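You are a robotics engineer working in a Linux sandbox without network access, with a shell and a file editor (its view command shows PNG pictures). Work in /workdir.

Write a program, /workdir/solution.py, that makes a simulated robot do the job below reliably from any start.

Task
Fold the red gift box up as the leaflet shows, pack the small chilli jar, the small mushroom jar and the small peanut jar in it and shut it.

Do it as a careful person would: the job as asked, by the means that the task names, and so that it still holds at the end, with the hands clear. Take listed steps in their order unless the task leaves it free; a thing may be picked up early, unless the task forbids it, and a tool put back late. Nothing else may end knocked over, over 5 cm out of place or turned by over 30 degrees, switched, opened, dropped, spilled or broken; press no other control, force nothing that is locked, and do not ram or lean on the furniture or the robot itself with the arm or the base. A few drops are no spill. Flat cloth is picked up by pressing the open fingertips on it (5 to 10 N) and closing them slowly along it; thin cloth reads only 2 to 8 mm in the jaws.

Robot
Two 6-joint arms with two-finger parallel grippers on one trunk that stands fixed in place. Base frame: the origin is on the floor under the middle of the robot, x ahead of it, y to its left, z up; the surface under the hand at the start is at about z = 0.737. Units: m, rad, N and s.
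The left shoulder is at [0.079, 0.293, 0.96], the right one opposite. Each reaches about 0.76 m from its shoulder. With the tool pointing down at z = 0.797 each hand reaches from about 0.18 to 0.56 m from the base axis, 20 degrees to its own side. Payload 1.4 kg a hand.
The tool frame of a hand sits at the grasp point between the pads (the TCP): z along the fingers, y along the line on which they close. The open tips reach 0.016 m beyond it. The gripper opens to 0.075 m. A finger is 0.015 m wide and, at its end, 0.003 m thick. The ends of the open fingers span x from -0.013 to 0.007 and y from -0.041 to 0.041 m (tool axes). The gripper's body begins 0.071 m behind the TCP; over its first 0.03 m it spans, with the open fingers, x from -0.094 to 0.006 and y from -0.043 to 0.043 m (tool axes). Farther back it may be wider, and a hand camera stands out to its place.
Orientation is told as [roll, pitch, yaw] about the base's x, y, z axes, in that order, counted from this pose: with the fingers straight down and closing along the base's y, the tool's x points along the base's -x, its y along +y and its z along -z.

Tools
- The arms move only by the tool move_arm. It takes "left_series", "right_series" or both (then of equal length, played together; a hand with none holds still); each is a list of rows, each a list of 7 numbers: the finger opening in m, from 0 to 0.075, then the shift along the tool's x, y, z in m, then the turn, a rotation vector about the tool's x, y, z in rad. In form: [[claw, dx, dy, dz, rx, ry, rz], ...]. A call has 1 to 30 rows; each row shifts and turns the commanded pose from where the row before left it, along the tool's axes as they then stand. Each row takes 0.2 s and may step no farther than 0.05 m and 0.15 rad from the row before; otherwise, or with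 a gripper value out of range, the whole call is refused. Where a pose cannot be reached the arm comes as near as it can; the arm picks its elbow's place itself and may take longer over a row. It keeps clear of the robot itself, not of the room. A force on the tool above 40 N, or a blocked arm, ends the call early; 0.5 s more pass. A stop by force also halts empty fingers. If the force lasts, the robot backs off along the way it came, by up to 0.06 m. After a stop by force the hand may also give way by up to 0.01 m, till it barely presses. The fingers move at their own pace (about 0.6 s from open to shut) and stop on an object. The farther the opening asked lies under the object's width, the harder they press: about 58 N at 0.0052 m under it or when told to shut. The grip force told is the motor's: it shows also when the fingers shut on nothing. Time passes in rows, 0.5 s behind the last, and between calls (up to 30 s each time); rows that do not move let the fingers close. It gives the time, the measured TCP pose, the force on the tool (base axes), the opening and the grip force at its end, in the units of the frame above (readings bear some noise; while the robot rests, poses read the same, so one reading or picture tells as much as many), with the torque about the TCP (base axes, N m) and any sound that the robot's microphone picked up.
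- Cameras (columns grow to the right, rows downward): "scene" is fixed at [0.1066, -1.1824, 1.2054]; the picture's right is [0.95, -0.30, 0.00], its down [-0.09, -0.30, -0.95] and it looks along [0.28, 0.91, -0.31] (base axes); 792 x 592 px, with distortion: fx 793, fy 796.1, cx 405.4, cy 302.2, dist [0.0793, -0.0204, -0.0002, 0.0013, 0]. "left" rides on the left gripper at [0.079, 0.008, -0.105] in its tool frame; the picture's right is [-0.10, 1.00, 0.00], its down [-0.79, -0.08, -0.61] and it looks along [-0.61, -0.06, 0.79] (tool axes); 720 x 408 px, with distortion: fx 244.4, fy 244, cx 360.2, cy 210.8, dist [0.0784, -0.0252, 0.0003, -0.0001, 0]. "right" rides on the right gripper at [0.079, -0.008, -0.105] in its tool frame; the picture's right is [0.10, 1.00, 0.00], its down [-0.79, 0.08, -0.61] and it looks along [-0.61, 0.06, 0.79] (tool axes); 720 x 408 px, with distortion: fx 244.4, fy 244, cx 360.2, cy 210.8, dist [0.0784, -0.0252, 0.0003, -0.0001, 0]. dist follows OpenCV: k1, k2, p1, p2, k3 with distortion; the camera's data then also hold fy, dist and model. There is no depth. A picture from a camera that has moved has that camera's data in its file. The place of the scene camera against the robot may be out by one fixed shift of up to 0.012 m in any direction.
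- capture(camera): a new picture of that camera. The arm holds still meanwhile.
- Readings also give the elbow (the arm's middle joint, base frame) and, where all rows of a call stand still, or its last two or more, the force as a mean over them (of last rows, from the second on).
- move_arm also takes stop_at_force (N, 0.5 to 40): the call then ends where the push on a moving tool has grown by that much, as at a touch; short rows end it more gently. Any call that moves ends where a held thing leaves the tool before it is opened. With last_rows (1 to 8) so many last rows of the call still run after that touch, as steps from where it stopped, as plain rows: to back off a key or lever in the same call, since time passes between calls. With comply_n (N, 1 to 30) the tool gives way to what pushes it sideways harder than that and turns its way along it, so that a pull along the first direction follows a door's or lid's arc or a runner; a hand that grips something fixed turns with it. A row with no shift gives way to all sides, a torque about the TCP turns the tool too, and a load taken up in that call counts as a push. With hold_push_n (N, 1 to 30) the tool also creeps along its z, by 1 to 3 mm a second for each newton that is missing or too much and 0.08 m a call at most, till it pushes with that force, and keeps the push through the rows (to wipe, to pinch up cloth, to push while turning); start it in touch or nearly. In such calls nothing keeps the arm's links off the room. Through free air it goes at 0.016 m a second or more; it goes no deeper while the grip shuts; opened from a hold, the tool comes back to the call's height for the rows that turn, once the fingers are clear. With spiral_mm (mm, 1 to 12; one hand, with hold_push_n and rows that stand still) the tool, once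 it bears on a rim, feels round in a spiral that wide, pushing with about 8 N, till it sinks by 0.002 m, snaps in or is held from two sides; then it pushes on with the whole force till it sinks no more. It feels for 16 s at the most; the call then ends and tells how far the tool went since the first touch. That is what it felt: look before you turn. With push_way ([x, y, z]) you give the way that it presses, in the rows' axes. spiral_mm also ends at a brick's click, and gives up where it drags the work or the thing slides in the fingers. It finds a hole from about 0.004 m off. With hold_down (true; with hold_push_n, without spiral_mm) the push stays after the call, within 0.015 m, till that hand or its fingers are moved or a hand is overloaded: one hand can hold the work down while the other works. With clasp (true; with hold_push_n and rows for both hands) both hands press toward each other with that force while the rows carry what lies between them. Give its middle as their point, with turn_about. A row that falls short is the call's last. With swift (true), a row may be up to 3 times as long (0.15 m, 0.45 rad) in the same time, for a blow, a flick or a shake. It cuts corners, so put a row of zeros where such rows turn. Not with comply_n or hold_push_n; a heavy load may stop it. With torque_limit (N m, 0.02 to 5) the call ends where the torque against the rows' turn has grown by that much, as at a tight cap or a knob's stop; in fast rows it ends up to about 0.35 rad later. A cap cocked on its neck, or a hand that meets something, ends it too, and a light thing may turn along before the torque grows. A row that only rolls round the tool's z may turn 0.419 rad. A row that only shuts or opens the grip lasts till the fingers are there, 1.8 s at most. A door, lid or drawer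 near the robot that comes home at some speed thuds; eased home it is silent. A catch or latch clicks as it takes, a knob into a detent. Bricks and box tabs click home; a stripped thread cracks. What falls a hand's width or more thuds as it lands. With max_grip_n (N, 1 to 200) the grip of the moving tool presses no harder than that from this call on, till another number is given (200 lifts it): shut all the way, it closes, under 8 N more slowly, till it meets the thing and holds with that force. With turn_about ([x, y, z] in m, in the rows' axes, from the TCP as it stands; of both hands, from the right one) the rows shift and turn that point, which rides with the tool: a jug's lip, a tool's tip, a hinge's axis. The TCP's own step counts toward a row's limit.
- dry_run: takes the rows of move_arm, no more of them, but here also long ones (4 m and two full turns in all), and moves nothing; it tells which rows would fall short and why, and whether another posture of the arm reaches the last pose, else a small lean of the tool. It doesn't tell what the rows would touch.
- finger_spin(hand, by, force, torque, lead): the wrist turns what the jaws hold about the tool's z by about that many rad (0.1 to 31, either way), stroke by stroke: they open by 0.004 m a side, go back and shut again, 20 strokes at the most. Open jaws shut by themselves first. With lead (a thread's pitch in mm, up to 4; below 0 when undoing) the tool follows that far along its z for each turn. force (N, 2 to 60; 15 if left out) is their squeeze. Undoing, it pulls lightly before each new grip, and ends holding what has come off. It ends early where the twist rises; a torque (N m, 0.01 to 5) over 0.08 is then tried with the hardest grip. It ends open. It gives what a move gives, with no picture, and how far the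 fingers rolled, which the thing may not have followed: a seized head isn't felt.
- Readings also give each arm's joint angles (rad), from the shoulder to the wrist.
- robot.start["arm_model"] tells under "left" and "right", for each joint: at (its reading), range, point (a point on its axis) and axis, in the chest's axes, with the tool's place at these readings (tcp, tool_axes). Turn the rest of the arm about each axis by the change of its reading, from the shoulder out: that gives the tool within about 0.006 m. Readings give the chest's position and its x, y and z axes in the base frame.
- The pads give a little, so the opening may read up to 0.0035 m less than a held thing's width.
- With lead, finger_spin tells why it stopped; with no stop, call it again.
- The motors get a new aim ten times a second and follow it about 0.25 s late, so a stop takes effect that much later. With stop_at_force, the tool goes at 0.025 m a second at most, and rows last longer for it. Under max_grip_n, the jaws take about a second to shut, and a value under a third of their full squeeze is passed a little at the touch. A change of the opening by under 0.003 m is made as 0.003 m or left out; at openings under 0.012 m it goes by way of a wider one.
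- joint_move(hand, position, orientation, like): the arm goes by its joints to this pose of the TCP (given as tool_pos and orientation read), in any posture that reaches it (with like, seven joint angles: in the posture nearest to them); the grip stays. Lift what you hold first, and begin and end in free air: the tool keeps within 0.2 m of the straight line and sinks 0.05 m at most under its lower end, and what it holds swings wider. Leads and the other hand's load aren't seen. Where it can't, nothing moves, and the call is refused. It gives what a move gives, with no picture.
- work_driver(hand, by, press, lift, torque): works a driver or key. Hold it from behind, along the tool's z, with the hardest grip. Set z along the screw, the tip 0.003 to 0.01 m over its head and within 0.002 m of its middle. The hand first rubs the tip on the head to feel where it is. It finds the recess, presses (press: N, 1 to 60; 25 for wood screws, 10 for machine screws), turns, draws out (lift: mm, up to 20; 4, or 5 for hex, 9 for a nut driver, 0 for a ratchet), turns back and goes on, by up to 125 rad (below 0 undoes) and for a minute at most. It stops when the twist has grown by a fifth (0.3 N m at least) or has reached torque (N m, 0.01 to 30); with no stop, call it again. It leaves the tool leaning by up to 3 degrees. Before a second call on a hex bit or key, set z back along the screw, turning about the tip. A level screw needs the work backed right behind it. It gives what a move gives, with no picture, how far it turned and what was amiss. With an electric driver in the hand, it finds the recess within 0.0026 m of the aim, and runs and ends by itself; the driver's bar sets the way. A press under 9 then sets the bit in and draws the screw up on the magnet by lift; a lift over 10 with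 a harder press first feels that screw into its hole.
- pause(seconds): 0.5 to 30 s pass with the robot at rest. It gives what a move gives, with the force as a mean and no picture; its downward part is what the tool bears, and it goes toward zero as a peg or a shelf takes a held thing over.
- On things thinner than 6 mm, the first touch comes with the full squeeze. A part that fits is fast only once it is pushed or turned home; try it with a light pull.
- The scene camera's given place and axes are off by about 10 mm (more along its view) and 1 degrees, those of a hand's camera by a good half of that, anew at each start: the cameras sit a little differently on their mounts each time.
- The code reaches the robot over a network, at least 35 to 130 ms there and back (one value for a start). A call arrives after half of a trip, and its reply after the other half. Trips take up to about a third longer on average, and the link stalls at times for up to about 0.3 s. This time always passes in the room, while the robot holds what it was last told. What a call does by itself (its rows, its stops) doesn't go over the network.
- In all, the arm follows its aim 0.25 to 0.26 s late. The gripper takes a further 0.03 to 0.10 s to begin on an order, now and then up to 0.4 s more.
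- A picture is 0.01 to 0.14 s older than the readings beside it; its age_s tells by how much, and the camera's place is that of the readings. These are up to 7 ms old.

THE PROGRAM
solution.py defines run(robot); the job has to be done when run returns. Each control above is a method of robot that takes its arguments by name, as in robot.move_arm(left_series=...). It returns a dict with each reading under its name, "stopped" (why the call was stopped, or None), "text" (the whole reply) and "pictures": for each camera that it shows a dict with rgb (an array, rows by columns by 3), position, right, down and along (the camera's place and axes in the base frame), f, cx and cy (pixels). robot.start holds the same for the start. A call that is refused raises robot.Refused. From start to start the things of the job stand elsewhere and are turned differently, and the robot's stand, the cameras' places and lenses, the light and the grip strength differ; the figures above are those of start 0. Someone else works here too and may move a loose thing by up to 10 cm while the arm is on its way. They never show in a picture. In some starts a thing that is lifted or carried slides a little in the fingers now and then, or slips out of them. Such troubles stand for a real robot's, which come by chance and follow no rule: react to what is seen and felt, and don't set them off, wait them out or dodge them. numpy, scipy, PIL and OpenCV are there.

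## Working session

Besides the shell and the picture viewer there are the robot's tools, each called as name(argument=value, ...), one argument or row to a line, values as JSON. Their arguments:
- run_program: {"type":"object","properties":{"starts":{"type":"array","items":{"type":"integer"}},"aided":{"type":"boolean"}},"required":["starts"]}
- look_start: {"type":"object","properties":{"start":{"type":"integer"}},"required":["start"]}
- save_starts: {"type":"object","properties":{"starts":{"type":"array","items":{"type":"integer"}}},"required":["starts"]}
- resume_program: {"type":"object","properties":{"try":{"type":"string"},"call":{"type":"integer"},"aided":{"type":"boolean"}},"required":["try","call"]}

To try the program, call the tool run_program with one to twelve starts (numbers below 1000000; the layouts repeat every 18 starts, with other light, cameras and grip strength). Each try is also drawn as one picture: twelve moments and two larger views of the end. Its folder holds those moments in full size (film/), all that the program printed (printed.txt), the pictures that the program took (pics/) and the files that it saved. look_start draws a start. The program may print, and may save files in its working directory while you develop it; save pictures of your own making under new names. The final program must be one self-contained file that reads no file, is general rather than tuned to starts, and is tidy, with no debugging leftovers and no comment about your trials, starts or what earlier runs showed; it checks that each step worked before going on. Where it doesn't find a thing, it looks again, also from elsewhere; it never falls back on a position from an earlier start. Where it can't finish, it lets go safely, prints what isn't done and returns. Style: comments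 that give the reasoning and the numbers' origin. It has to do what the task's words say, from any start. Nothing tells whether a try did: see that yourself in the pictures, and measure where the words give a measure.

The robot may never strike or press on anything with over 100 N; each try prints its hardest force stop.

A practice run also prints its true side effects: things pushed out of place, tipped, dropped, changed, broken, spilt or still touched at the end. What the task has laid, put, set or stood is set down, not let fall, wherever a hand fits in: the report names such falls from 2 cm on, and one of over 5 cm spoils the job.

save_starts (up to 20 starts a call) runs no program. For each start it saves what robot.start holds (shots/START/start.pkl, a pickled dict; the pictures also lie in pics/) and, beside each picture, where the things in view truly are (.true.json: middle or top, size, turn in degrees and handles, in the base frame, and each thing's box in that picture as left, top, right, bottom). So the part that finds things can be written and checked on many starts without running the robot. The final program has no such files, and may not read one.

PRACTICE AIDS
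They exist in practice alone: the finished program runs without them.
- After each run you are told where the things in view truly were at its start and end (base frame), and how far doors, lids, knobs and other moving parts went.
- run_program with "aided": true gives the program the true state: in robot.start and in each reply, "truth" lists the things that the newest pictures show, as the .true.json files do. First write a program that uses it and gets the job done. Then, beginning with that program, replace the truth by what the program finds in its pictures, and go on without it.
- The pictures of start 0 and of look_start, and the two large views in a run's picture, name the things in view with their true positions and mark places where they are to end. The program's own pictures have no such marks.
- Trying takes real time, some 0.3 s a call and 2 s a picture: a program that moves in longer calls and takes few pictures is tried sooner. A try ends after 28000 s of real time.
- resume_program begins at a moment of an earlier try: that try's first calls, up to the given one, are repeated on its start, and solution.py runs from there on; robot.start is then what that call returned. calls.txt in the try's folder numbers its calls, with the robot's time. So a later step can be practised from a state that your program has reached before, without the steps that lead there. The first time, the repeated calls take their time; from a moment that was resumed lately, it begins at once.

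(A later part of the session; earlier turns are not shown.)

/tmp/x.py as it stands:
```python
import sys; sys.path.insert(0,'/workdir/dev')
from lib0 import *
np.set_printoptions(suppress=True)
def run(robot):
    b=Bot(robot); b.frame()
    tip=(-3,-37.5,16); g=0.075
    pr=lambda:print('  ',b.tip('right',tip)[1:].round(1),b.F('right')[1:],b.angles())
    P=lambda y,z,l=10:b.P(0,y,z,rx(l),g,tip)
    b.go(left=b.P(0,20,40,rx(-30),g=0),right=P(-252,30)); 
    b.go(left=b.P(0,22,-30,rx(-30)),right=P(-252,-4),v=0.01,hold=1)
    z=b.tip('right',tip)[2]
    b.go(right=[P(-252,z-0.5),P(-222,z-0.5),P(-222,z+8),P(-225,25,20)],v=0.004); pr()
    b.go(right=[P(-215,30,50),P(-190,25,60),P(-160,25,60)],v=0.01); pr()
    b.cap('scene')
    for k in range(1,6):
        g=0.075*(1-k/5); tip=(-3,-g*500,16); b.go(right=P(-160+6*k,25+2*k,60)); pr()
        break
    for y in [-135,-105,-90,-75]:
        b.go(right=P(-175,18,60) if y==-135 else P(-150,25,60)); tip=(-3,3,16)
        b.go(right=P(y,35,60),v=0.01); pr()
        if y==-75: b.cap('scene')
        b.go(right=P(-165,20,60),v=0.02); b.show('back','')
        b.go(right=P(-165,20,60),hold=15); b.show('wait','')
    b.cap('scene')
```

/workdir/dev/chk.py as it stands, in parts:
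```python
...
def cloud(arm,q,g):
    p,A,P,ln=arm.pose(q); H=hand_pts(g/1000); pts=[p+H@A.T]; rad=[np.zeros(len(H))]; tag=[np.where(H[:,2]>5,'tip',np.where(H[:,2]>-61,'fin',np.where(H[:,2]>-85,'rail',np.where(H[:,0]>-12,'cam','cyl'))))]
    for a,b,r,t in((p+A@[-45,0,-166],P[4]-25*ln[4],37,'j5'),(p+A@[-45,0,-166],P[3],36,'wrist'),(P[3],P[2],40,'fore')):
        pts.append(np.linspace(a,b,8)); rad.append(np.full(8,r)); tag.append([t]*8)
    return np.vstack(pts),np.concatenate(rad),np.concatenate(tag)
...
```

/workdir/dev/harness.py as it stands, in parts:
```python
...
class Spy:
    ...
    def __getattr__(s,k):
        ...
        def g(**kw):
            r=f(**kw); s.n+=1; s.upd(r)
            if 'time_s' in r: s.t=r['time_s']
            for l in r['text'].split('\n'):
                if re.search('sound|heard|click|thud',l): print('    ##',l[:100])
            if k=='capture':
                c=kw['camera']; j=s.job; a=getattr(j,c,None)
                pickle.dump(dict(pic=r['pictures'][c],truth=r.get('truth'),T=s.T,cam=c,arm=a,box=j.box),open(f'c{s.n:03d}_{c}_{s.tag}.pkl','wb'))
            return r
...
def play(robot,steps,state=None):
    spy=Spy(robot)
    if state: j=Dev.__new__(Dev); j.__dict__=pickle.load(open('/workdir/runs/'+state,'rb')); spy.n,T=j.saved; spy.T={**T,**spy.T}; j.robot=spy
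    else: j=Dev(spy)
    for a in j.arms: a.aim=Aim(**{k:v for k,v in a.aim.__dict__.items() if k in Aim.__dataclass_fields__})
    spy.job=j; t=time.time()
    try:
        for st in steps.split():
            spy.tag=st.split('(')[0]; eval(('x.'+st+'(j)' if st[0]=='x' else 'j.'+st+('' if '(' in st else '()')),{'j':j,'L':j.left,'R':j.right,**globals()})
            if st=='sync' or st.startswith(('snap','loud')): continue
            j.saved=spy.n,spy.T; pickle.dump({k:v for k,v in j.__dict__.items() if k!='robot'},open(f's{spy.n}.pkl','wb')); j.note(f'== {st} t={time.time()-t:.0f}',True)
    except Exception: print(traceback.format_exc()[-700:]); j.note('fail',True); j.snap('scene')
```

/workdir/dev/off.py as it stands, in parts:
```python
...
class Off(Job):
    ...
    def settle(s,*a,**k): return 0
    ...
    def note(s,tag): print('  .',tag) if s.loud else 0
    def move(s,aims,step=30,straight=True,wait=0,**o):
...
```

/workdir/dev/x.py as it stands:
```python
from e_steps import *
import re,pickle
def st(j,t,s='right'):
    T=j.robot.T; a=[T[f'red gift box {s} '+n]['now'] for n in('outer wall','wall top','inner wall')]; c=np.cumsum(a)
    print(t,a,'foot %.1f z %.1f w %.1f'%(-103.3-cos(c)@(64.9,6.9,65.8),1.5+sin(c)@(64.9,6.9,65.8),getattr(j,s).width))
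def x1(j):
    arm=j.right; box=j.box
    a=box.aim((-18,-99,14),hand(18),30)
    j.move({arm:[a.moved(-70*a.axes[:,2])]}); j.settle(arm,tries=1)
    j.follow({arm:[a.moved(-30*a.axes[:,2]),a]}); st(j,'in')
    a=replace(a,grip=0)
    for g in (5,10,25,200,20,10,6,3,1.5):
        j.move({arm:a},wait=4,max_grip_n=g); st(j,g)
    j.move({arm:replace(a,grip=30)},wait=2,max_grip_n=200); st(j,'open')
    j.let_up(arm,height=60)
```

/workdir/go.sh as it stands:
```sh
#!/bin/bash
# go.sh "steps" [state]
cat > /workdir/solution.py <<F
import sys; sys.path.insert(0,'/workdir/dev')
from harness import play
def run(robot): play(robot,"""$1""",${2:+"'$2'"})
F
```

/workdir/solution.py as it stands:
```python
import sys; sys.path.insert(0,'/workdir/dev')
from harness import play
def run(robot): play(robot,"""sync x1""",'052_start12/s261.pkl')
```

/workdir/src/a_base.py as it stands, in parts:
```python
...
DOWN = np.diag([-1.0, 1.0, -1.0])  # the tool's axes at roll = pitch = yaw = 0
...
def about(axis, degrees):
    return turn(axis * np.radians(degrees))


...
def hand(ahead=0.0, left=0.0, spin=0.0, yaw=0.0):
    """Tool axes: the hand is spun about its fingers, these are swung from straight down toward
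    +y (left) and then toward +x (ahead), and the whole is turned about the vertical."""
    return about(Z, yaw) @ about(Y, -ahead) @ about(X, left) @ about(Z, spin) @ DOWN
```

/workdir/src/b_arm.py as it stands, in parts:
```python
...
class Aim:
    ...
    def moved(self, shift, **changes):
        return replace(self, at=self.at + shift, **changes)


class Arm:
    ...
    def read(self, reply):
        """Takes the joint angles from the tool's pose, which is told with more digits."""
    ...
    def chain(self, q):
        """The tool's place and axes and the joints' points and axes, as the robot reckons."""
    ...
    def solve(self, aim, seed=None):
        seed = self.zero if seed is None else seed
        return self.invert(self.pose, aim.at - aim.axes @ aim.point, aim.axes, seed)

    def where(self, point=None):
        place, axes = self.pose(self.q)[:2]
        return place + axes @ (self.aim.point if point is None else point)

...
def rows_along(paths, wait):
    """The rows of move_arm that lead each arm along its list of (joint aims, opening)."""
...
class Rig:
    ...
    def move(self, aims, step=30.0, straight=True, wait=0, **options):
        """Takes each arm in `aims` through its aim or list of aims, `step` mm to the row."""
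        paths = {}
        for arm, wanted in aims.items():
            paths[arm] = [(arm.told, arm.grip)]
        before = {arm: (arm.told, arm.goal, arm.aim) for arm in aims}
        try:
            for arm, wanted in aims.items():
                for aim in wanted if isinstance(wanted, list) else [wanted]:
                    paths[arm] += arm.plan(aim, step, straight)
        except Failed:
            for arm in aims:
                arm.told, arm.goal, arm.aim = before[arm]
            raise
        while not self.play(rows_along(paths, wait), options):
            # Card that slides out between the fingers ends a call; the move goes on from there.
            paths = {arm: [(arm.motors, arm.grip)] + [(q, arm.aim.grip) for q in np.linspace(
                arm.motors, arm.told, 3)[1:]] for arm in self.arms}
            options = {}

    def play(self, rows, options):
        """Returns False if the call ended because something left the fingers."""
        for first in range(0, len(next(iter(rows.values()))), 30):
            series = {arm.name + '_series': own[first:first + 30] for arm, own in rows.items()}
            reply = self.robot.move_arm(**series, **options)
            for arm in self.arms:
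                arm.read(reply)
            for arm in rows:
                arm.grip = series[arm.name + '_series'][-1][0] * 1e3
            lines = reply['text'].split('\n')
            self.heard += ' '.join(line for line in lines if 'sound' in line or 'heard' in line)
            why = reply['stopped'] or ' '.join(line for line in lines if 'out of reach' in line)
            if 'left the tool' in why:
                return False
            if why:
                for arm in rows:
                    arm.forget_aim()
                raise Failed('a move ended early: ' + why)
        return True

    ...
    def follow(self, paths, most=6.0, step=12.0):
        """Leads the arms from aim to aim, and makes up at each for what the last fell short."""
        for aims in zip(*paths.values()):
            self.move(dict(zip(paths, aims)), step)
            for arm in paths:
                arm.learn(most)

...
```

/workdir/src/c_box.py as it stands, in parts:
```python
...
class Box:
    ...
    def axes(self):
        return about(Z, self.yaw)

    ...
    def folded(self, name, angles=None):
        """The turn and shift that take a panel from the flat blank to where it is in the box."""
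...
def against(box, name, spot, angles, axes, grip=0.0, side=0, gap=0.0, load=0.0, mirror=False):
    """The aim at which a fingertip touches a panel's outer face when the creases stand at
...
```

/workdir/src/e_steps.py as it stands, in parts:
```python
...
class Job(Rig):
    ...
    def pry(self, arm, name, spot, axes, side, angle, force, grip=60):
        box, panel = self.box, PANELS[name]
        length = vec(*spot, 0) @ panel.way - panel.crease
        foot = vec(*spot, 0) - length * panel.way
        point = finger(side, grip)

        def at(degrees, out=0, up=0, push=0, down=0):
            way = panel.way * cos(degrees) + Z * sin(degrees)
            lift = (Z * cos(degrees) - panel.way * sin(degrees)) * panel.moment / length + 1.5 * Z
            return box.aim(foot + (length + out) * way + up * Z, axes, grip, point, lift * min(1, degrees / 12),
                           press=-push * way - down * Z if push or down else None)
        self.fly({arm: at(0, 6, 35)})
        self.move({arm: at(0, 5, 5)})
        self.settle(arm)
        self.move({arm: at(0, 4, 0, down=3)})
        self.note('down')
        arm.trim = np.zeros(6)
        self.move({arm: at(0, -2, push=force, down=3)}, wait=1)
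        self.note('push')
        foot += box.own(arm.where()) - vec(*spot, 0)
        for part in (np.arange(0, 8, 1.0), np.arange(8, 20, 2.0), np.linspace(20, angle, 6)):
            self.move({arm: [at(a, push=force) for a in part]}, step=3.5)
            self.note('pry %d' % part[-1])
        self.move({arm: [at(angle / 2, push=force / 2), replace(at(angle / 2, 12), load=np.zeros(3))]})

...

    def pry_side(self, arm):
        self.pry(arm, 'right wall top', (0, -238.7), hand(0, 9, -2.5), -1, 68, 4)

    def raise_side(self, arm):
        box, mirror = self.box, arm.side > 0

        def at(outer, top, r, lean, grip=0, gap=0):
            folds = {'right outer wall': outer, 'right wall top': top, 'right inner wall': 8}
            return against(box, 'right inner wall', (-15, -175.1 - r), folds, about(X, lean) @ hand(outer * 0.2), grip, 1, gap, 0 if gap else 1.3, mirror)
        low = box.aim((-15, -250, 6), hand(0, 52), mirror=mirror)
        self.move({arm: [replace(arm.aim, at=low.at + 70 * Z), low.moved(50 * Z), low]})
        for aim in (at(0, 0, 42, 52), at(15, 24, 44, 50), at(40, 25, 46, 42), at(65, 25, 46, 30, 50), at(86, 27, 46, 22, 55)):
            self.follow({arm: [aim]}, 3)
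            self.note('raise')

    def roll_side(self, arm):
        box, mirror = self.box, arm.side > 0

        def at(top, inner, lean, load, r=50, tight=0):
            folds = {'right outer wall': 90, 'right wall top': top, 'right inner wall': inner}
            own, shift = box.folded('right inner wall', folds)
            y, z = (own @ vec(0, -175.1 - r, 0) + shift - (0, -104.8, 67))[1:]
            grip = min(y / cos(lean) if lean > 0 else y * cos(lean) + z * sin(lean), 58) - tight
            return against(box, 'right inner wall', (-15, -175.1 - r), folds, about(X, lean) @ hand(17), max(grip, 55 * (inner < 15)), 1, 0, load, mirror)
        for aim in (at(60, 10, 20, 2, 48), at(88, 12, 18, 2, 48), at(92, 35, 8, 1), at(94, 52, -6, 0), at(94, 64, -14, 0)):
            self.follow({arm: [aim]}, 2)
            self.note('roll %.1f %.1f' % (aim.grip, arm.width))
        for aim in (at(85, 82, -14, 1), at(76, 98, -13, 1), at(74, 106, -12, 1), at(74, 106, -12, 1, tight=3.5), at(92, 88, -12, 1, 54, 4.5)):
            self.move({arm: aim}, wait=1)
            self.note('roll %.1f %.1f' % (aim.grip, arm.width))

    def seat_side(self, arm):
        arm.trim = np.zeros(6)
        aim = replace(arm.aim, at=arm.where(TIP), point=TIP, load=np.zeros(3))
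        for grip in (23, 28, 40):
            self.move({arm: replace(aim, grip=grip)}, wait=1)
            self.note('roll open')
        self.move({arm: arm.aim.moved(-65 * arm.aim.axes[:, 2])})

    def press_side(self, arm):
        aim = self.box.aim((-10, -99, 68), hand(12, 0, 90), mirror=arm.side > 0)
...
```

```bash
cd /workdir && cat > dev/t.py <<'E'
from off import *
import pickle
d=pickle.load(open('/workdir/runs/051_start12/s249.pkl','rb')); a=d['right']
print(np.degrees(a.limits),np.degrees(a.told),np.degrees(a.motors),np.degrees(a.goal),sep='\n')
for q in (a.told,a.motors):
  Pt,r,t=cloud(a,q,20); dd=np.stack([Pt[:,0]-150,np.maximum(Pt[:,2]-895,830-Pt[:,2])],1); dd=np.linalg.norm(np.maximum(dd,0),axis=1)+np.minimum(dd.max(1),0)-r; print(dd.min(),t[dd.argmin()],a.chain(q)[2])
sk=('row','rwt','riw','rfe','rbe')
for XX in (372,410,440):
  b=Box(XX,0,740,0); print(XX,np.degrees(a.solve(b.aim((22,-100,14),hand(45),9))[0]))
E
python3 dev/t.py; grep -n "" runs/051_start12/calls.txt | tail -4
```

```text
[[-148.  -88.    2.  -88.    2. -118.]
 [ 173.  118.  175.   88.  178.  118.]]
[ 40.6  24.5 136.8 -18.2 113.3  34. ]
[ 39.7  23.2 136.8 -19.5 112.   35.2]
[ 40.6  24.5 136.8 -18.2 113.3  34. ]
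65.23142709710795 cam [[  59.8 -300.   919. ]
 [  74.9 -287.   959.9]
 [ 157.9 -215.9 1200.2]
 [ 261.  -127.6  987.4]
 [ 318.7  -78.1  952. ]
 [ 318.6  -96.6  902.4]]
70.95118966540727 cam [[  59.8 -300.   919. ]
 [  75.1 -287.2  959.9]
 [ 155.2 -220.8 1202.5]
 [ 263.  -131.4  992.7]
 [ 322.7  -81.9  960.7]
 [ 323.7  -98.2  910.4]]
372 [ 40.8  27.1 137.5 -25.7 116.8  33.3]
410 [ 36.6  31.  130.3 -24.1 114.2  29.6]
440 [ 33.8  34.3 124.  -22.1 112.4  27.2]
248:248 360.3 s move_arm
249:249 362.8 s move_arm
250:250 364.6 s move_arm
251:251 364.7 s capture
```

```bash
cd /workdir && python3 - <<'E'
s=open('dev/x.py').read()
s=s[:s.index('def x1')]+'''def x1(j):
    arm=j.right; box=j.box
    a=box.aim((20,-99.5,14),hand(47),24)
    j.move({arm:[a.moved(vec(-40,0,70))]}); j.settle(arm,tries=1)
    j.follow({arm:[a.moved(vec(-20,0,35)),a.moved(8*Z)]}); st(j,'in')
    a=replace(a,grip=0)
    j.move({arm:a.moved(8*Z)},wait=4,max_grip_n=5); st(j,5)
    P=vec(6,0,-63); a=replace(a,at=a.at+a.axes@(P-TIP),point=P)
    for f in (5,10,15,20,26,32):
        j.move({arm:replace(a,press=-f*Z)},wait=1); st(j,f); print(box.own(arm.where(TIP)),box.own(arm.where()))
    j.move({arm:replace(a,press=-10*Z,grip=30)},wait=2,max_grip_n=200); st(j,'open')
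    j.move({arm:replace(a,grip=30).moved(10*Z)},wait=2); st(j,'up')
'''
open('dev/x.py','w').write(s)
E
```

```text
(no output)
```

resume_program(
  try="052_start12",
  call=261,
  aided=true,
)

```text
start 12: the program ran to its end; ended at 394 s after 13 calls; force stops 0; side effects: giftbox left front ear is still touched; giftbox left back ear is still touched; picture: runs/057_start12/film.png
truly, at the start (base frame, m): red gift box middle [0.41, 0.004, 0.737], turned -94.0 degrees; small chilli jar middle [0.498, 0.3, 0.755], turned -107.0 degrees; red gift box inside top [0.413, 0.003, 0.738], turned -94.0 degrees; small mushroom jar middle [0.661, 0.23, 0.755], turned -100.0 degrees; small peanut jar middle [0.446, -0.357, 0.755], turned 10.0 degrees; red gift box right front ear middle [0.309, -0.118, 0.737], turned to -0.0 degrees (shut 90.0, open 0.0); red gift box left front ear middle [0.325, 0.137, 0.737], turned to -0.0 degrees (shut 90.0, open 0.0); red gift box front wall middle [0.316, 0.01, 0.737], turned to 0.0 degrees (shut 90.0, open 0.0); red gift box right outer wall middle [0.401, -0.132, 0.737], turned to 0.0 degrees (shut 90.0, open 0.0); red gift box left outer wall middle [0.418, 0.139, 0.737], turned to 0.0 degrees (shut 90.0, open 0.0); red gift box left wall top middle [0.421, 0.175, 0.737], turned to 0.0 degrees (shut 90.0, open 0.0); red gift box right wall top middle [0.399, -0.168, 0.737], turned to 0.0 degrees (shut 90.0, open 0.0); red gift box left inner wall middle [0.423, 0.21, 0.737], turned to 0.0 degrees (shut 90.0, open 0.0); red gift box right inner wall middle [0.396, -0.203, 0.737], turned to 0.0 degrees (shut 90.0, open 0.0); red gift box right back ear middle [0.494, -0.129, 0.737], turned to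 0.0 degrees (shut 90.0, open 0.0); red gift box left back ear middle [0.51, 0.125, 0.737], turned to 0.0 degrees (shut 90.0, open 0.0)
truly, at the end (base frame, m): red gift box middle [0.372, 0.003, 0.737], turned -88.0 degrees; red gift box inside top [0.376, 0.003, 0.738], turned -88.0 degrees; small mushroom jar middle [0.661, 0.23, 0.755], turned -100.0 degrees; small peanut jar middle [0.448, -0.36, 0.755], turned -3.0 degrees; red gift box right inner wall middle [0.376, -0.094, 0.77], turned to 88.7 degrees (shut 90.0, open 0.0); red gift box right outer wall middle [0.376, -0.101, 0.77], turned to 89.6 degrees (shut 90.0, open 0.0); red gift box right back ear middle [0.411, -0.096, 0.769], turned to 89.5 degrees (shut 90.0, open 0.0); red gift box right wall top middle [0.376, -0.097, 0.802], turned to 90.7 degrees (shut 90.0, open 0.0); red gift box right front ear middle [0.34, -0.099, 0.77], turned to 89.5 degrees (shut 90.0, open 0.0); red gift box left back ear middle [0.405, 0.114, 0.769], turned to 68.8 degrees (shut 90.0, open 0.0); red gift box left front ear middle [0.33, 0.111, 0.77], turned to 68.8 degrees (shut 90.0, open 0.0); red gift box left outer wall middle [0.367, 0.139, 0.737], turned to 0.6 degrees (shut 90.0, open 0.0); red gift box left lid wing middle [0.435, 0.121, 0.862], turned to 0.0 degrees (shut 90.0, open 0.0); red gift box back wall middle [0.435, 0.005, 0.77], turned to 87.5 degrees (shut 90.0, open 0.0); red gift box front wall middle [0.309, 0.0, 0.769], turned to 86.4 degrees (shut 90.0, open 0.0); red gift box right lid wing middle [0.439, -0.111, 0.863], turned to 11.9 degrees (shut 90.0, open 0.0)
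truly, parts that move: red gift box right front ear turns from 90 (shut) to 0 (open) degrees: -0 at the start, -0 to 89.6 on the way, 89.5 at the end; red gift box left front ear turns from 90 (shut) to 0 (open) degrees: -0 at the start, -0 to 71 on the way, 68.8 at the end; red gift box front wall turns from 90 (shut) to 0 (open) degrees: 0 at the start, 0 to 86.4 on the way, 86.4 at the end; red gift box right outer wall turns from 90 (shut) to 0 (open) degrees: 0 at the start, 0 to 90 on the way, 89.6 at the end; red gift box left outer wall turns from 90 (shut) to 0 (open) degrees: 0 at the start, 0 to 0.6 on the way, 0.6 at the end; red gift box left wall top turns from 90 (shut) to 0 (open) degrees: 0 at the start, 0 to 0 on the way, 0 at the end; red gift box right wall top turns from 90 (shut) to 0 (open) degrees: 0 at the start, 0 to 90.8 on the way, 90.7 at the end; red gift box left inner wall turns from 90 (shut) to 0 (open) degrees: 0 at the start, 0 to 0 on the way, 0 at the end
in [89.8, 69.6, 108.1] foot -94.2 z 3.1 w 23.9
5 [90.0, 69.2, 110.9] foot -97.0 z 3.1 w 8.6
    ## heard: click, click
5 [90.0, 80.0, 100.3] foot -96.8 z 1.8 w 9.4
[  20.5 -100.4   19.7] [-41.1 -99.7  69.5]
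10 [90.0, 80.0, 100.3] foot -96.8 z 1.8 w 9.4
[ 21.5 -99.6  19.7] [-40.1 -99.2  69.4]
15 [90.0, 80.3, 100.0] foot -96.8 z 1.8 w 9.4
[ 22.3 -98.   19.9] [-39.5 -98.   69.4]
20 [89.6, 88.2, 92.2] foot -96.9 z 0.9 w 9.4
[ 21.7 -97.   18.6] [-40.1 -97.2  68. ]
26 [89.6, 90.7, 89.7] foot -96.9 z 0.6 w 9.4
[ 19.4 -98.3  14.3] [-42.  -98.4  64.2]
32 [89.6, 90.8, 89.6] foot -96.9 z 0.6 w 9.4
[ 19.8 -96.8  13.4] [-41.6 -97.2  63.3]
open [89.5, 90.7, 88.7] foot -95.7 z 0.6 w 29.9
up [89.6, 90.7, 88.7] foot -95.7 z 0.6 w 30.4
274 == x1 t=31 fw=86 bw=88 l=-2 lfe=69 lbe=69 rfe=90 rbe=90 row=90 rwt=91 riw=89 rlw=12 box(0,-1,0,0,0)
```

```bash
cd /workdir
python3 - <<'E'
s=open('src/e_steps.py').read()
i=s.index('    def pry_side')
s=s[:i]+'''    def pry_side(self, arm):
        self.pry(arm, 'right wall top', (0, -238.7), hand(0, 9, -2.5), -1, 68, 4)

    def raise_side(self, arm):
        box, mirror = self.box, arm.side > 0

        def at(outer, top, r, lean, grip=0, gap=0):
            folds = {'right outer wall': outer, 'right wall top': top, 'right inner wall': 8}
            return against(box, 'right inner wall', (5, -175.1 - r), folds, about(X, lean) @ hand(outer * 0.4), grip, 1, gap, 0 if gap else 1.3, mirror)
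        low = box.aim((5, -250, 6), hand(0, 52), mirror=mirror)
        self.move({arm: [replace(arm.aim, at=low.at + 70 * Z), low.moved(50 * Z), low]})
        for aim in (at(0, 0, 42, 52), at(15, 24, 44, 50), at(40, 25, 46, 42), at(65, 25, 46, 30, 50), at(86, 27, 46, 22, 55)):
            self.follow({arm: [aim]}, 3)
            self.note('raise')

    def roll_side(self, arm):
        box, mirror = self.box, arm.side > 0

        def at(top, inner, lean, load, r=50):
            folds = {'right outer wall': 90, 'right wall top': top, 'right inner wall': inner}
            own, shift = box.folded('right inner wall', folds)
            y, z = (own @ vec(0, -175.1 - r, 0) + shift - (0, -104.8, 67))[1:]
            grip = min(y / cos(lean) if lean > 0 else y * cos(lean) + z * sin(lean), 58)
            return against(box, 'right inner wall', (5, -175.1 - r), folds, about(X, lean) @ hand(35), max(grip, 55 * (inner < 15)), 1, 0, load, mirror)
        for aim in (at(60, 10, 20, 2, 48), at(88, 12, 18, 2, 48), at(92, 35, 8, 1), at(94, 52, -6, 0), at(94, 64, -14, 0)):
            self.follow({arm: [aim]}, 2)
            self.note('roll %.1f %.1f' % (aim.grip, arm.width))
        for aim in (at(85, 82, -14, 1), at(76, 98, -13, 1), at(72, 106, -9, 0)):
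            self.move({arm: aim}, wait=1)
            self.note('roll %.1f %.1f' % (aim.grip, arm.width))

    def seat_side(self, arm):
        box, mirror = self.box, arm.side > 0
        palm = vec(6, 0, -63)
        arm.trim = np.zeros(6)
        self.heard = ''
        self.move({arm: box.aim((-41, -99.8, 74), hand(43), 0, palm, mirror=mirror)}, 4, wait=4, max_grip_n=6)
        self.note('seat shut %.1f' % arm.width)
        for force in (15, 30):
            self.move({arm: box.aim((-41, -99.8, 65), hand(47), 0, palm, press=-force * Z, mirror=mirror)}, wait=1)
            self.note('seat %.1f' % arm.width)
        print(self.heard)
        self.move({arm: replace(arm.aim, press=-15 * Z)}, wait=1, max_grip_n=200)

    def unclamp(self, arm):
        arm.trim = np.zeros(6)
        aim = replace(arm.aim, at=arm.where(), press=None)
        self.move({arm: aim})
        self.move({arm: replace(aim, grip=30)}, wait=2)
        self.move({arm: arm.aim.moved(vec(-35, 0, 70))})
'''
s=s.replace("""        box, panel = self.box, PANELS[name]
        length""","""        box, panel, mirror = self.box, PANELS[name], arm.side > 0
        length""").replace("press=-push * way - down * Z if push or down else None)","press=-push * way - down * Z if push or down else None, mirror=mirror)").replace("foot += box.own(arm.where()) - vec(*spot, 0)","foot += box.own(arm.where()) * (1, -arm.side, 1) - vec(*spot, 0)")
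open('src/e_steps.py','w').write(s)
E
python3 dev/off.py "_draw_walls() set(riw=10,rwt=10) raise_side(R) set(fw=86,bw=86,rfe=90,rbe=90) _draw_walls((89,)) roll_side(R) set(row=90,rwt=90,riw=90) seat_side(R) let_up(L) rest(L) pry_side(L) _raise_side(L) set(lfe=90,lbe=90) roll_side(L) set(low=90,lwt=90,liw=90) seat_side(L) unclamp(R)" X=371 bw=70 fw=70 fe=73 be=73 rlw=13 far=8 | sed -E 's/ [LR]:[lr](fe|be|ow|wt|iw)\/f[-+0-9]*=-?[0-9]+//g' | grep =
```

```text
pry_side:248  L:llw/f-65=-12
unclamp:295  R:rfe/rail=-0 R:row/rail=-2 R:rwt/rail=-2 R:riw/rail=-2
unclamp:296  R:rfe/rail=6 R:row/rail=4 R:rwt/rail=4 R:riw/rail=4
```

```bash
cd /workdir && sed -i "s/self.pry(arm, 'right wall top', (0, -238.7)/self.pry(arm, 'right wall top', (-38 if arm.side > 0 else 0, -238.7)/" src/e_steps.py && python3 dev/off.py "set(fw=86,bw=86,rfe=90,rbe=90,row=90,rwt=90,riw=90) _seat_side(R) pry_side(L) set(lwt=10,liw=5) raise_side(L)" X=371 bw=70 fw=70 fe=73 be=73 rlw=13 far=10 | sed -E 's/ [LR]:[lr](fe|be|ow|wt|iw)\/f[-+0-9]*=-?[0-9]+//g' | grep =
```

```text
pry_side:248  L:llw/f-77=7
```

```bash
cd /workdir && ./go.sh "loud('roll|seat|pry') raise_side(R) draw_walls((82,89,94)) roll_side(R) seat_side(R) let_up(L) rest(L) sync pry_side(L) raise_side(L) roll_side(L) seat_side(L) snap('scene')" 048_start12/s235.pkl
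```

```text
(no output)
```

resume_program(
  try="048_start12",
  call=235,
  aided=true,
)

```text
start 12: the program ran to its end; ended at 422 s after 54 calls; force stops 0; side effects: giftbox right side is still touched; giftbox right inner is still touched; giftbox left side is still touched; giftbox front is still touched; giftbox left front ear is still touched; giftbox right roll is still touched; picture: runs/058_start12/film.png
truly, at the start (base frame, m): red gift box middle [0.41, 0.004, 0.737], turned -94.0 degrees; small chilli jar middle [0.498, 0.3, 0.755], turned -107.0 degrees; red gift box inside top [0.413, 0.003, 0.738], turned -94.0 degrees; small mushroom jar middle [0.661, 0.23, 0.755], turned -100.0 degrees; small peanut jar middle [0.446, -0.357, 0.755], turned 10.0 degrees; red gift box right front ear middle [0.309, -0.118, 0.737], turned to -0.0 degrees (shut 90.0, open 0.0); red gift box left front ear middle [0.325, 0.137, 0.737], turned to -0.0 degrees (shut 90.0, open 0.0); red gift box front wall middle [0.316, 0.01, 0.737], turned to 0.0 degrees (shut 90.0, open 0.0); red gift box right outer wall middle [0.401, -0.132, 0.737], turned to 0.0 degrees (shut 90.0, open 0.0); red gift box left outer wall middle [0.418, 0.139, 0.737], turned to 0.0 degrees (shut 90.0, open 0.0); red gift box left wall top middle [0.421, 0.175, 0.737], turned to 0.0 degrees (shut 90.0, open 0.0); red gift box right wall top middle [0.399, -0.168, 0.737], turned to 0.0 degrees (shut 90.0, open 0.0); red gift box left inner wall middle [0.423, 0.21, 0.737], turned to 0.0 degrees (shut 90.0, open 0.0); red gift box right inner wall middle [0.396, -0.203, 0.737], turned to 0.0 degrees (shut 90.0, open 0.0); red gift box right back ear middle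 [0.494, -0.129, 0.737], turned to 0.0 degrees (shut 90.0, open 0.0); red gift box left back ear middle [0.51, 0.125, 0.737], turned to 0.0 degrees (shut 90.0, open 0.0)
truly, at the end (base frame, m): red gift box middle [0.378, 0.001, 0.738], turned -87.0 degrees; red gift box inside top [0.382, 0.002, 0.739], turned -87.0 degrees; small mushroom jar middle [0.661, 0.23, 0.755], turned -100.0 degrees; small peanut jar middle [0.447, -0.357, 0.755], turned 10.0 degrees; red gift box right outer wall middle [0.383, -0.102, 0.77], turned to 89.8 degrees (shut 90.0, open 0.0); red gift box right front ear middle [0.348, -0.1, 0.769], turned to 89.6 degrees (shut 90.0, open 0.0); red gift box left outer wall middle [0.371, 0.137, 0.738], turned to 0.0 degrees (shut 90.0, open 0.0); red gift box right wall top middle [0.382, -0.099, 0.803], turned to 83.4 degrees (shut 90.0, open 0.0); red gift box left back ear middle [0.41, 0.116, 0.77], turned to 61.6 degrees (shut 90.0, open 0.0); red gift box right back ear middle [0.417, -0.097, 0.77], turned to 89.6 degrees (shut 90.0, open 0.0); red gift box left front ear middle [0.312, 0.126, 0.768], turned to 6.1 degrees (shut 90.0, open 0.0); red gift box left wall top middle [0.37, 0.173, 0.739], turned to 23.0 degrees (shut 90.0, open 0.0); red gift box left inner wall middle [0.368, 0.205, 0.753], turned to 1.0 degrees (shut 90.0, open 0.0); red gift box front wall middle [0.316, -0.002, 0.769], turned to 88.6 degrees (shut 90.0, open 0.0); red gift box back wall middle [0.44, 0.004, 0.771], turned to 88.5 degrees (shut 90.0, open 0.0); red gift box right lid wing middle [0.442, -0.111, 0.864], turned to 13.1 degrees (shut 90.0, open 0.0)
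truly, parts that move: red gift box right front ear turns from 90 (shut) to 0 (open) degrees: -0 at the start, -0 to 92.1 on the way, 89.6 at the end; red gift box left front ear turns from 90 (shut) to 0 (open) degrees: -0 at the start, -0 to 76.5 on the way, 6.1 at the end; red gift box front wall turns from 90 (shut) to 0 (open) degrees: 0 at the start, 0 to 88.6 on the way, 88.6 at the end; red gift box right outer wall turns from 90 (shut) to 0 (open) degrees: 0 at the start, -0.1 to 90.4 on the way, 89.8 at the end; red gift box left outer wall turns from 90 (shut) to 0 (open) degrees: 0 at the start, 0 to 9.4 on the way, 0 at the end; red gift box left wall top turns from 90 (shut) to 0 (open) degrees: 0 at the start, -0.1 to 40.1 on the way, 23 at the end; red gift box right wall top turns from 90 (shut) to 0 (open) degrees: 0 at the start, 0 to 94.9 on the way, 83.4 at the end; red gift box left inner wall turns from 90 (shut) to 0 (open) degrees: 0 at the start, 0 to 15.2 on the way, 1 at the end
241 == raise_side(R) t=14 fw=70 bw=70 l=-2 lfe=75 lbe=77 low=2 rfe=88 rbe=88 row=88 rwt=24 riw=7 rlw=13
244 == draw_walls((82,89,94)) t=18 fw=70 bw=70 l=-2 lfe=73 lbe=75 rfe=89 rbe=89 row=88 rwt=23 riw=7 rlw=13
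245 roll 55.4 55.4 Re(-1,-8,-2)F(2,4,-5) row=90 rwt=55 riw=13
246 roll 58.0 58.5 Re(-0,-5,-2)F(1,2,-4) rwt=90
247 roll 49.7 49.7 Re(4,-1,5)F(2,2,-5) fw=85 rfe=92 rwt=94 riw=29
248 roll 41.7 43.2 Re(6,0,5)F(-1,1,-1) bw=86 riw=48
249 roll 39.0 37.4 Re(6,1,5)F(-1,1,-2) riw=61
250 roll 32.2 31.5 Re(4,3,6)F(0,-0,-5) rfe=90 rwt=86 riw=79
252 roll 25.4 24.7 Re(6,5,5)F(-0,-1,-4) bw=85 lbe=73 rwt=72 riw=100 box(3,3,0,1,0)
    ## heard: click, click
254 roll 18.7 18.5 Re(-10,3,-7)F(0,-0,-1) fw=88 bw=89 rwt=80
254 == roll_side(R) t=42 fw=88 bw=89 l=-2 lfe=73 lbe=72 rfe=90 rbe=90 row=90 rwt=80 riw=100 rlw=13
255 seat shut 8.8 Re(-9,-1,-5)F(2,-1,1) box(5,3,0,2,0)
256 seat 8.8 Re(-11,2,1)F(5,-1,-19) rwt=83 riw=98
257 seat 8.8 Re(-14,3,-3)F(4,-2,-33)

258 == seat_side(R) t=53 fw=88 bw=90 l=-2 lfe=71 lbe=71 rfe=90 rbe=90 row=90 rwt=83 riw=97 rlw=13
259 == let_up(L) t=57 fw=88 bw=90 l=-2 lfe=69 lbe=70 rfe=90 rbe=90 row=90 rwt=83 riw=97 rlw=13
260 == rest(L) t=65 fw=88 bw=89 lfe=69 lbe=70 rfe=90 rbe=90 row=90 rwt=83 riw=97 rlw=13
267 pry 7 Le(-0,0,-2)F(0,-4,2)
268 pry 18 Le(-1,2,-1)F(0,-5,2) low=5 lwt=4 liw=4
269 pry 68 Le(-3,6,-4)F(0,-4,-1) low=7 lwt=40 liw=15
270 == pry_side(L) t=98 fw=88 bw=89 lfe=69 lbe=70 low=0 lwt=16 liw=3 rfe=90 rbe=90 row=90 rwt=83 riw=97 rlw=13
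276 == raise_side(L) t=119 fw=88 bw=89 lfe=69 lbe=70 lwt=23 rfe=90 rbe=90 row=90 rwt=83 riw=97 rlw=13
277 roll 55.4 54.9 Le(-10,8,-17)F(-4,4,9)
278 roll 58.0 58.0 Le(2,13,-7)F(-2,-0,2) lfe=65 lbe=67
279 roll 49.7 50.2 Le(5,20,-2)F(2,-5,-8) lfe=59 lbe=62
280 roll 41.7 42.4 Le(7,21,-1)F(-0,-4,-5) lbe=61 box(4,-1,0,-0,1)
281 roll 39.0 39.8 Le(6,18,1)F(-1,-3,-5)
282 roll 32.2 32.2 Le(7,17,5)F(0,-2,-8)
283 roll 25.4 25.7 Le(7,17,8)F(2,-2,-11)
284 roll 18.7 19.2 Le(7,18,11)F(3,-3,-14)
284 == roll_side(L) t=140 fw=89 bw=89 lfe=59 lbe=61 lwt=23 rfe=90 rbe=90 row=90 rwt=83 riw=97 rlw=13
285 seat shut 0.0 Le(2,-1,-3)F(0,-0,-2) lfe=45
286 seat 0.0 Le(-7,6,-5)F(3,-1,-19) lfe=8
287 seat 0.0 Le(-8,7,-9)F(2,1,-33) lfe=6

288 == seat_side(L) t=153 fw=89 bw=89 lfe=6 lbe=62 lwt=23 rfe=90 rbe=90 row=90 rwt=83 riw=97 rlw=13
```

```bash
cd /workdir && grep -A8 "^270 ==" runs/058_start12/log.txt; grep -B7 "^267" runs/058_start12/log.txt | tail -4; python3 -c "
import cv2;im=cv2.imread('/workdir/runs/058_start12/film.png');cv2.imwrite('/workdir/out/a.png',im[200:600])"
```

```text
270 == pry_side(L) t=98 fw=88 bw=89 lfe=69 lbe=70 low=0 lwt=16 liw=3 rfe=90 rbe=90 row=90 rwt=83 riw=97 rlw=13
272 raise Le(-6,4,1)F(2,-2,-0)
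273 raise Le(-1,-2,-4)F(1,-1,2) low=9 lwt=31 liw=9
274 raise Le(1,-5,2)F(-1,3,5) lwt=23 liw=1 box(2,-1,0,0,1)
275 raise Le(-3,-2,-4)F(-4,5,8) low=-0
276 raise Le(-5,-1,-10)F(-7,7,13)
276 == raise_side(L) t=119 fw=88 bw=89 lfe=69 lbe=70 lwt=23 rfe=90 rbe=90 row=90 rwt=83 riw=97 rlw=13
277 roll 55.4 54.9 Le(-10,8,-17)F(-4,4,9)
278 roll 58.0 58.0 Le(2,13,-7)F(-2,-0,2) lfe=65 lbe=67
260 == rest(L) t=65 fw=88 bw=89 lfe=69 lbe=70 rfe=90 rbe=90 row=90 rwt=83 riw=97 rlw=13
265 down Le(2,2,0)F(1,-1,-3) box(0,0,0,0,0)
266 push Le(2,6,-0)F(-0,-5,-3)
267 pry 7 Le(-0,0,-2)F(0,-4,2)
```

View /workdir/out/a.png

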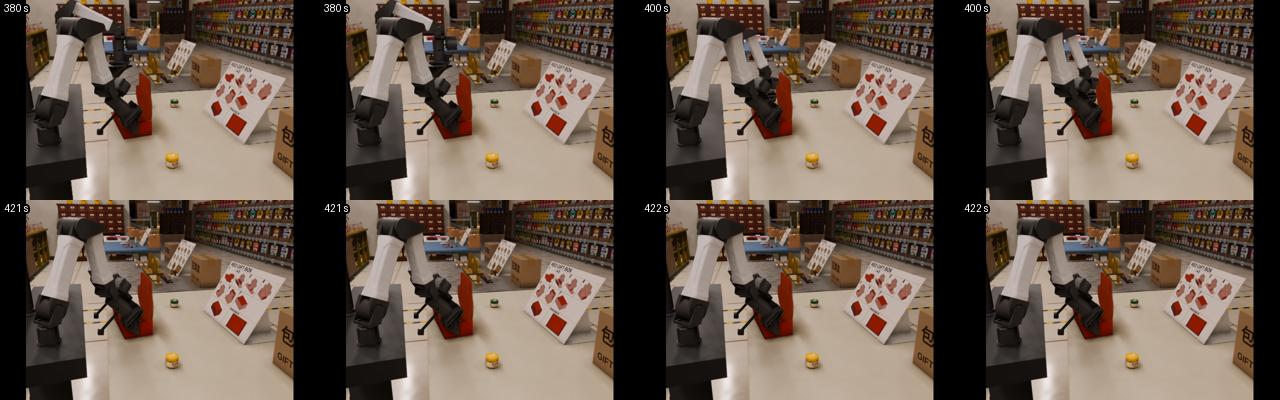

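```bash
cd /workdir
python3 - <<'E'
s=open('src/b_arm.py').read()
a=s.index("        while not self.play(rows_along"); b=s.index("    def play(")
s=s[:a]+'''        if not self.play(rows_along(paths, wait), options):
            # Card that gives way between the fingers ends a call; the move goes on from there.
            self.aim_anew()
            self.play(rows_along({arm: [(arm.told, arm.aim.grip)] for arm in aims}, 3 + wait), {})

    def aim_anew(self):
        """A stop makes the robot forget both hands' aims, from which all rows count. This tells
        it them again, outright."""
        for arm in self.arms:
            place, axes = arm.chain(arm.told)
            reply = self.robot.joint_move(
                hand=arm.name, position=(place / 1e3).tolist(), like=np.insert(arm.told, 2, 0).tolist(),
                orientation=Rotation.from_matrix(axes @ DOWN).as_euler('xyz').tolist())
            arm.read(reply)

'''+s[b:]
open('src/b_arm.py','w').write(s)
s=open('dev/harness.py').read()
s=s.replace("            if k=='capture':","            if r.get('stopped') or k=='joint_move': print('    ##',s.n,k,r.get('time_s'),r.get('stopped'),[l[:150] for l in r['text'].split('\\n') if not re.match('(left|right)_|time_s|chest|stopped|truth',l)][:3])\n            if k=='capture':")
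open('dev/harness.py','w').write(s)
E
./go.sh "loud('roll|seat|raise') roll_side(R) seat_side(R) let_up(L) rest(L) sync pry_side(L) raise_side(L) snap('left')" 058_start12/s244.pkl
```

```text
(no output)
```

resume_program(
  try="058_start12",
  call=244,
  aided=true,
)

```text
start 12: the program ran to its end; ended at 364 s after 8 calls; force stops 0; side effects: giftbox right side is still touched; giftbox right inner is still touched; giftbox left back ear is still touched; picture: runs/059_start12/film.png
truly, at the start (base frame, m): red gift box middle [0.41, 0.004, 0.737], turned -94.0 degrees; small chilli jar middle [0.498, 0.3, 0.755], turned -107.0 degrees; red gift box inside top [0.413, 0.003, 0.738], turned -94.0 degrees; small mushroom jar middle [0.661, 0.23, 0.755], turned -100.0 degrees; small peanut jar middle [0.446, -0.357, 0.755], turned 10.0 degrees; red gift box right front ear middle [0.309, -0.118, 0.737], turned to -0.0 degrees (shut 90.0, open 0.0); red gift box left front ear middle [0.325, 0.137, 0.737], turned to -0.0 degrees (shut 90.0, open 0.0); red gift box front wall middle [0.316, 0.01, 0.737], turned to 0.0 degrees (shut 90.0, open 0.0); red gift box right outer wall middle [0.401, -0.132, 0.737], turned to 0.0 degrees (shut 90.0, open 0.0); red gift box left outer wall middle [0.418, 0.139, 0.737], turned to 0.0 degrees (shut 90.0, open 0.0); red gift box left wall top middle [0.421, 0.175, 0.737], turned to 0.0 degrees (shut 90.0, open 0.0); red gift box right wall top middle [0.399, -0.168, 0.737], turned to 0.0 degrees (shut 90.0, open 0.0); red gift box left inner wall middle [0.423, 0.21, 0.737], turned to 0.0 degrees (shut 90.0, open 0.0); red gift box right inner wall middle [0.396, -0.203, 0.737], turned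 to 0.0 degrees (shut 90.0, open 0.0); red gift box right back ear middle [0.494, -0.129, 0.737], turned to 0.0 degrees (shut 90.0, open 0.0); red gift box left back ear middle [0.51, 0.125, 0.737], turned to 0.0 degrees (shut 90.0, open 0.0)
truly, at the end (base frame, m): red gift box middle [0.371, 0.001, 0.737], turned -88.0 degrees; red gift box inside top [0.375, 0.002, 0.739], turned -88.0 degrees; small mushroom jar middle [0.661, 0.23, 0.755], turned -100.0 degrees; small peanut jar middle [0.447, -0.357, 0.755], turned 10.0 degrees; red gift box right inner wall middle [0.375, -0.091, 0.773], turned to 97.8 degrees (shut 90.0, open 0.0); red gift box right outer wall middle [0.375, -0.102, 0.77], turned to 89.3 degrees (shut 90.0, open 0.0); red gift box right wall top middle [0.375, -0.099, 0.804], turned to 74.2 degrees (shut 90.0, open 0.0); red gift box right front ear middle [0.337, -0.1, 0.772], turned to 89.4 degrees (shut 90.0, open 0.0); red gift box right back ear middle [0.413, -0.097, 0.772], turned to 89.4 degrees (shut 90.0, open 0.0); red gift box left back ear middle [0.406, 0.111, 0.771], turned to 73.4 degrees (shut 90.0, open 0.0); red gift box left front ear middle [0.328, 0.108, 0.771], turned to 73.1 degrees (shut 90.0, open 0.0); red gift box left outer wall middle [0.366, 0.137, 0.737], turned to 0.6 degrees (shut 90.0, open 0.0); red gift box left lid wing middle [0.444, 0.121, 0.862], turned to 0.0 degrees (shut 90.0, open 0.0); red gift box back wall middle [0.437, 0.004, 0.77], turned to 83.1 degrees (shut 90.0, open 0.0); red gift box front wall middle [0.306, -0.001, 0.769], turned to 83.1 degrees (shut 90.0, open 0.0); red gift box left wall top middle [0.365, 0.173, 0.737], turned to -0.1 degrees (shut 90.0, open 0.0)
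truly, parts that move: red gift box right front ear turns from 90 (shut) to 0 (open) degrees: -0 at the start, -0 to 91.7 on the way, 89.4 at the end; red gift box left front ear turns from 90 (shut) to 0 (open) degrees: -0 at the start, -0 to 76.5 on the way, 73.1 at the end; red gift box front wall turns from 90 (shut) to 0 (open) degrees: 0 at the start, 0 to 85.3 on the way, 83.1 at the end; red gift box right outer wall turns from 90 (shut) to 0 (open) degrees: 0 at the start, -0.1 to 90.4 on the way, 89.3 at the end; red gift box left outer wall turns from 90 (shut) to 0 (open) degrees: 0 at the start, 0 to 2.9 on the way, 0.6 at the end; red gift box left wall top turns from 90 (shut) to 0 (open) degrees: 0 at the start, -0.1 to 0 on the way, -0.1 at the end; red gift box right wall top turns from 90 (shut) to 0 (open) degrees: 0 at the start, 0 to 95.3 on the way, 74.2 at the end; red gift box left inner wall turns from 90 (shut) to 0 (open) degrees: 0 at the start, 0 to 0 on the way, 0 at the end
245 roll 55.4 55.4 Le(2,2,6)F(0,-5,-15) Re(-1,-9,-2)F(2,4,-6) row=90 rwt=55 riw=13
246 roll 58.0 58.5 Re(-1,-4,-3)F(0,1,-2) fw=85 rwt=91
247 roll 49.7 49.7 Re(3,-1,5)F(1,2,-4) rfe=92 rwt=94 riw=28
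248 roll 41.7 41.9 Re(5,1,5)F(-0,1,-1) bw=86 riw=47
249 roll 39.0 38.0 Re(6,0,3)F(-1,1,-2) lfe=73 riw=62
250 roll 32.2 30.9 Re(5,3,4)F(-1,-0,-3) rfe=90 rwt=83 riw=83
    ## 251 move_arm 363.5 stopped in row 2 (right hand): the held thing left the tool; the commanded pose is now the measured one ["right joints allow a turn about the tool's z of: [1.396, -2.793]"]
t.split('(')[0]; eval(('x.'+st+'(j)' if st[0]=='x' else 'j.'+st+('' if '(' in st else '()')),{'j':j,'L':j.left,'R':j.right,**globals()})
                              ~~~~^^^^^^^^^^^^^^^^^^^^^^^^^^^^^^^^^^^^^^^^^^^^^^^^^^^^^^^^^^^^^^^^^^^^^^^^^^^^^^^^^^^^^^^^^^^^^^^^^^^^^^^^^^^^^^^^^^^
  File "<string>", line 1, in <module>
  File "/workdir/src/e_steps.py", line 275, in roll_side
    self.move({arm: aim}, wait=1)
    ~~~~~~~~~^^^^^^^^^^^^^^^^^^^^
  File "/workdir/src/b_arm.py", line 227, in move
    self.aim_anew()
    ~~~~~~~~~~~~~^^
  File "/workdir/src/b_arm.py", line 234, in aim_anew
    place, axes = arm.chain(arm.told)
    ^^^^^^^^^^^
ValueError: too many values to unpack (expected 2)

251 fail Le(5,-2,14)F(1,-6,-18) Re(9,2,8)F(-1,-0,-5) fw=83 bw=83 l=-2 lfe=73 lbe=74 rfe=89 rbe=89 row=89 rwt=74 riw=98 rlw=13 box(2,2,0,1,0)
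```

```bash
cd /workdir && sed -i 's/place, axes = arm.chain(arm.told)$/place, axes = arm.chain(arm.told)[:2]/' src/b_arm.py && sed -i "s/print(traceback.format_exc()\[-700:\])/print(repr(sys.exc_info()[1])[:400],[(f.name,f.lineno) for f in traceback.extract_tb(sys.exc_info()[2])][2:])/" dev/harness.py
```

```text
(no output)
```

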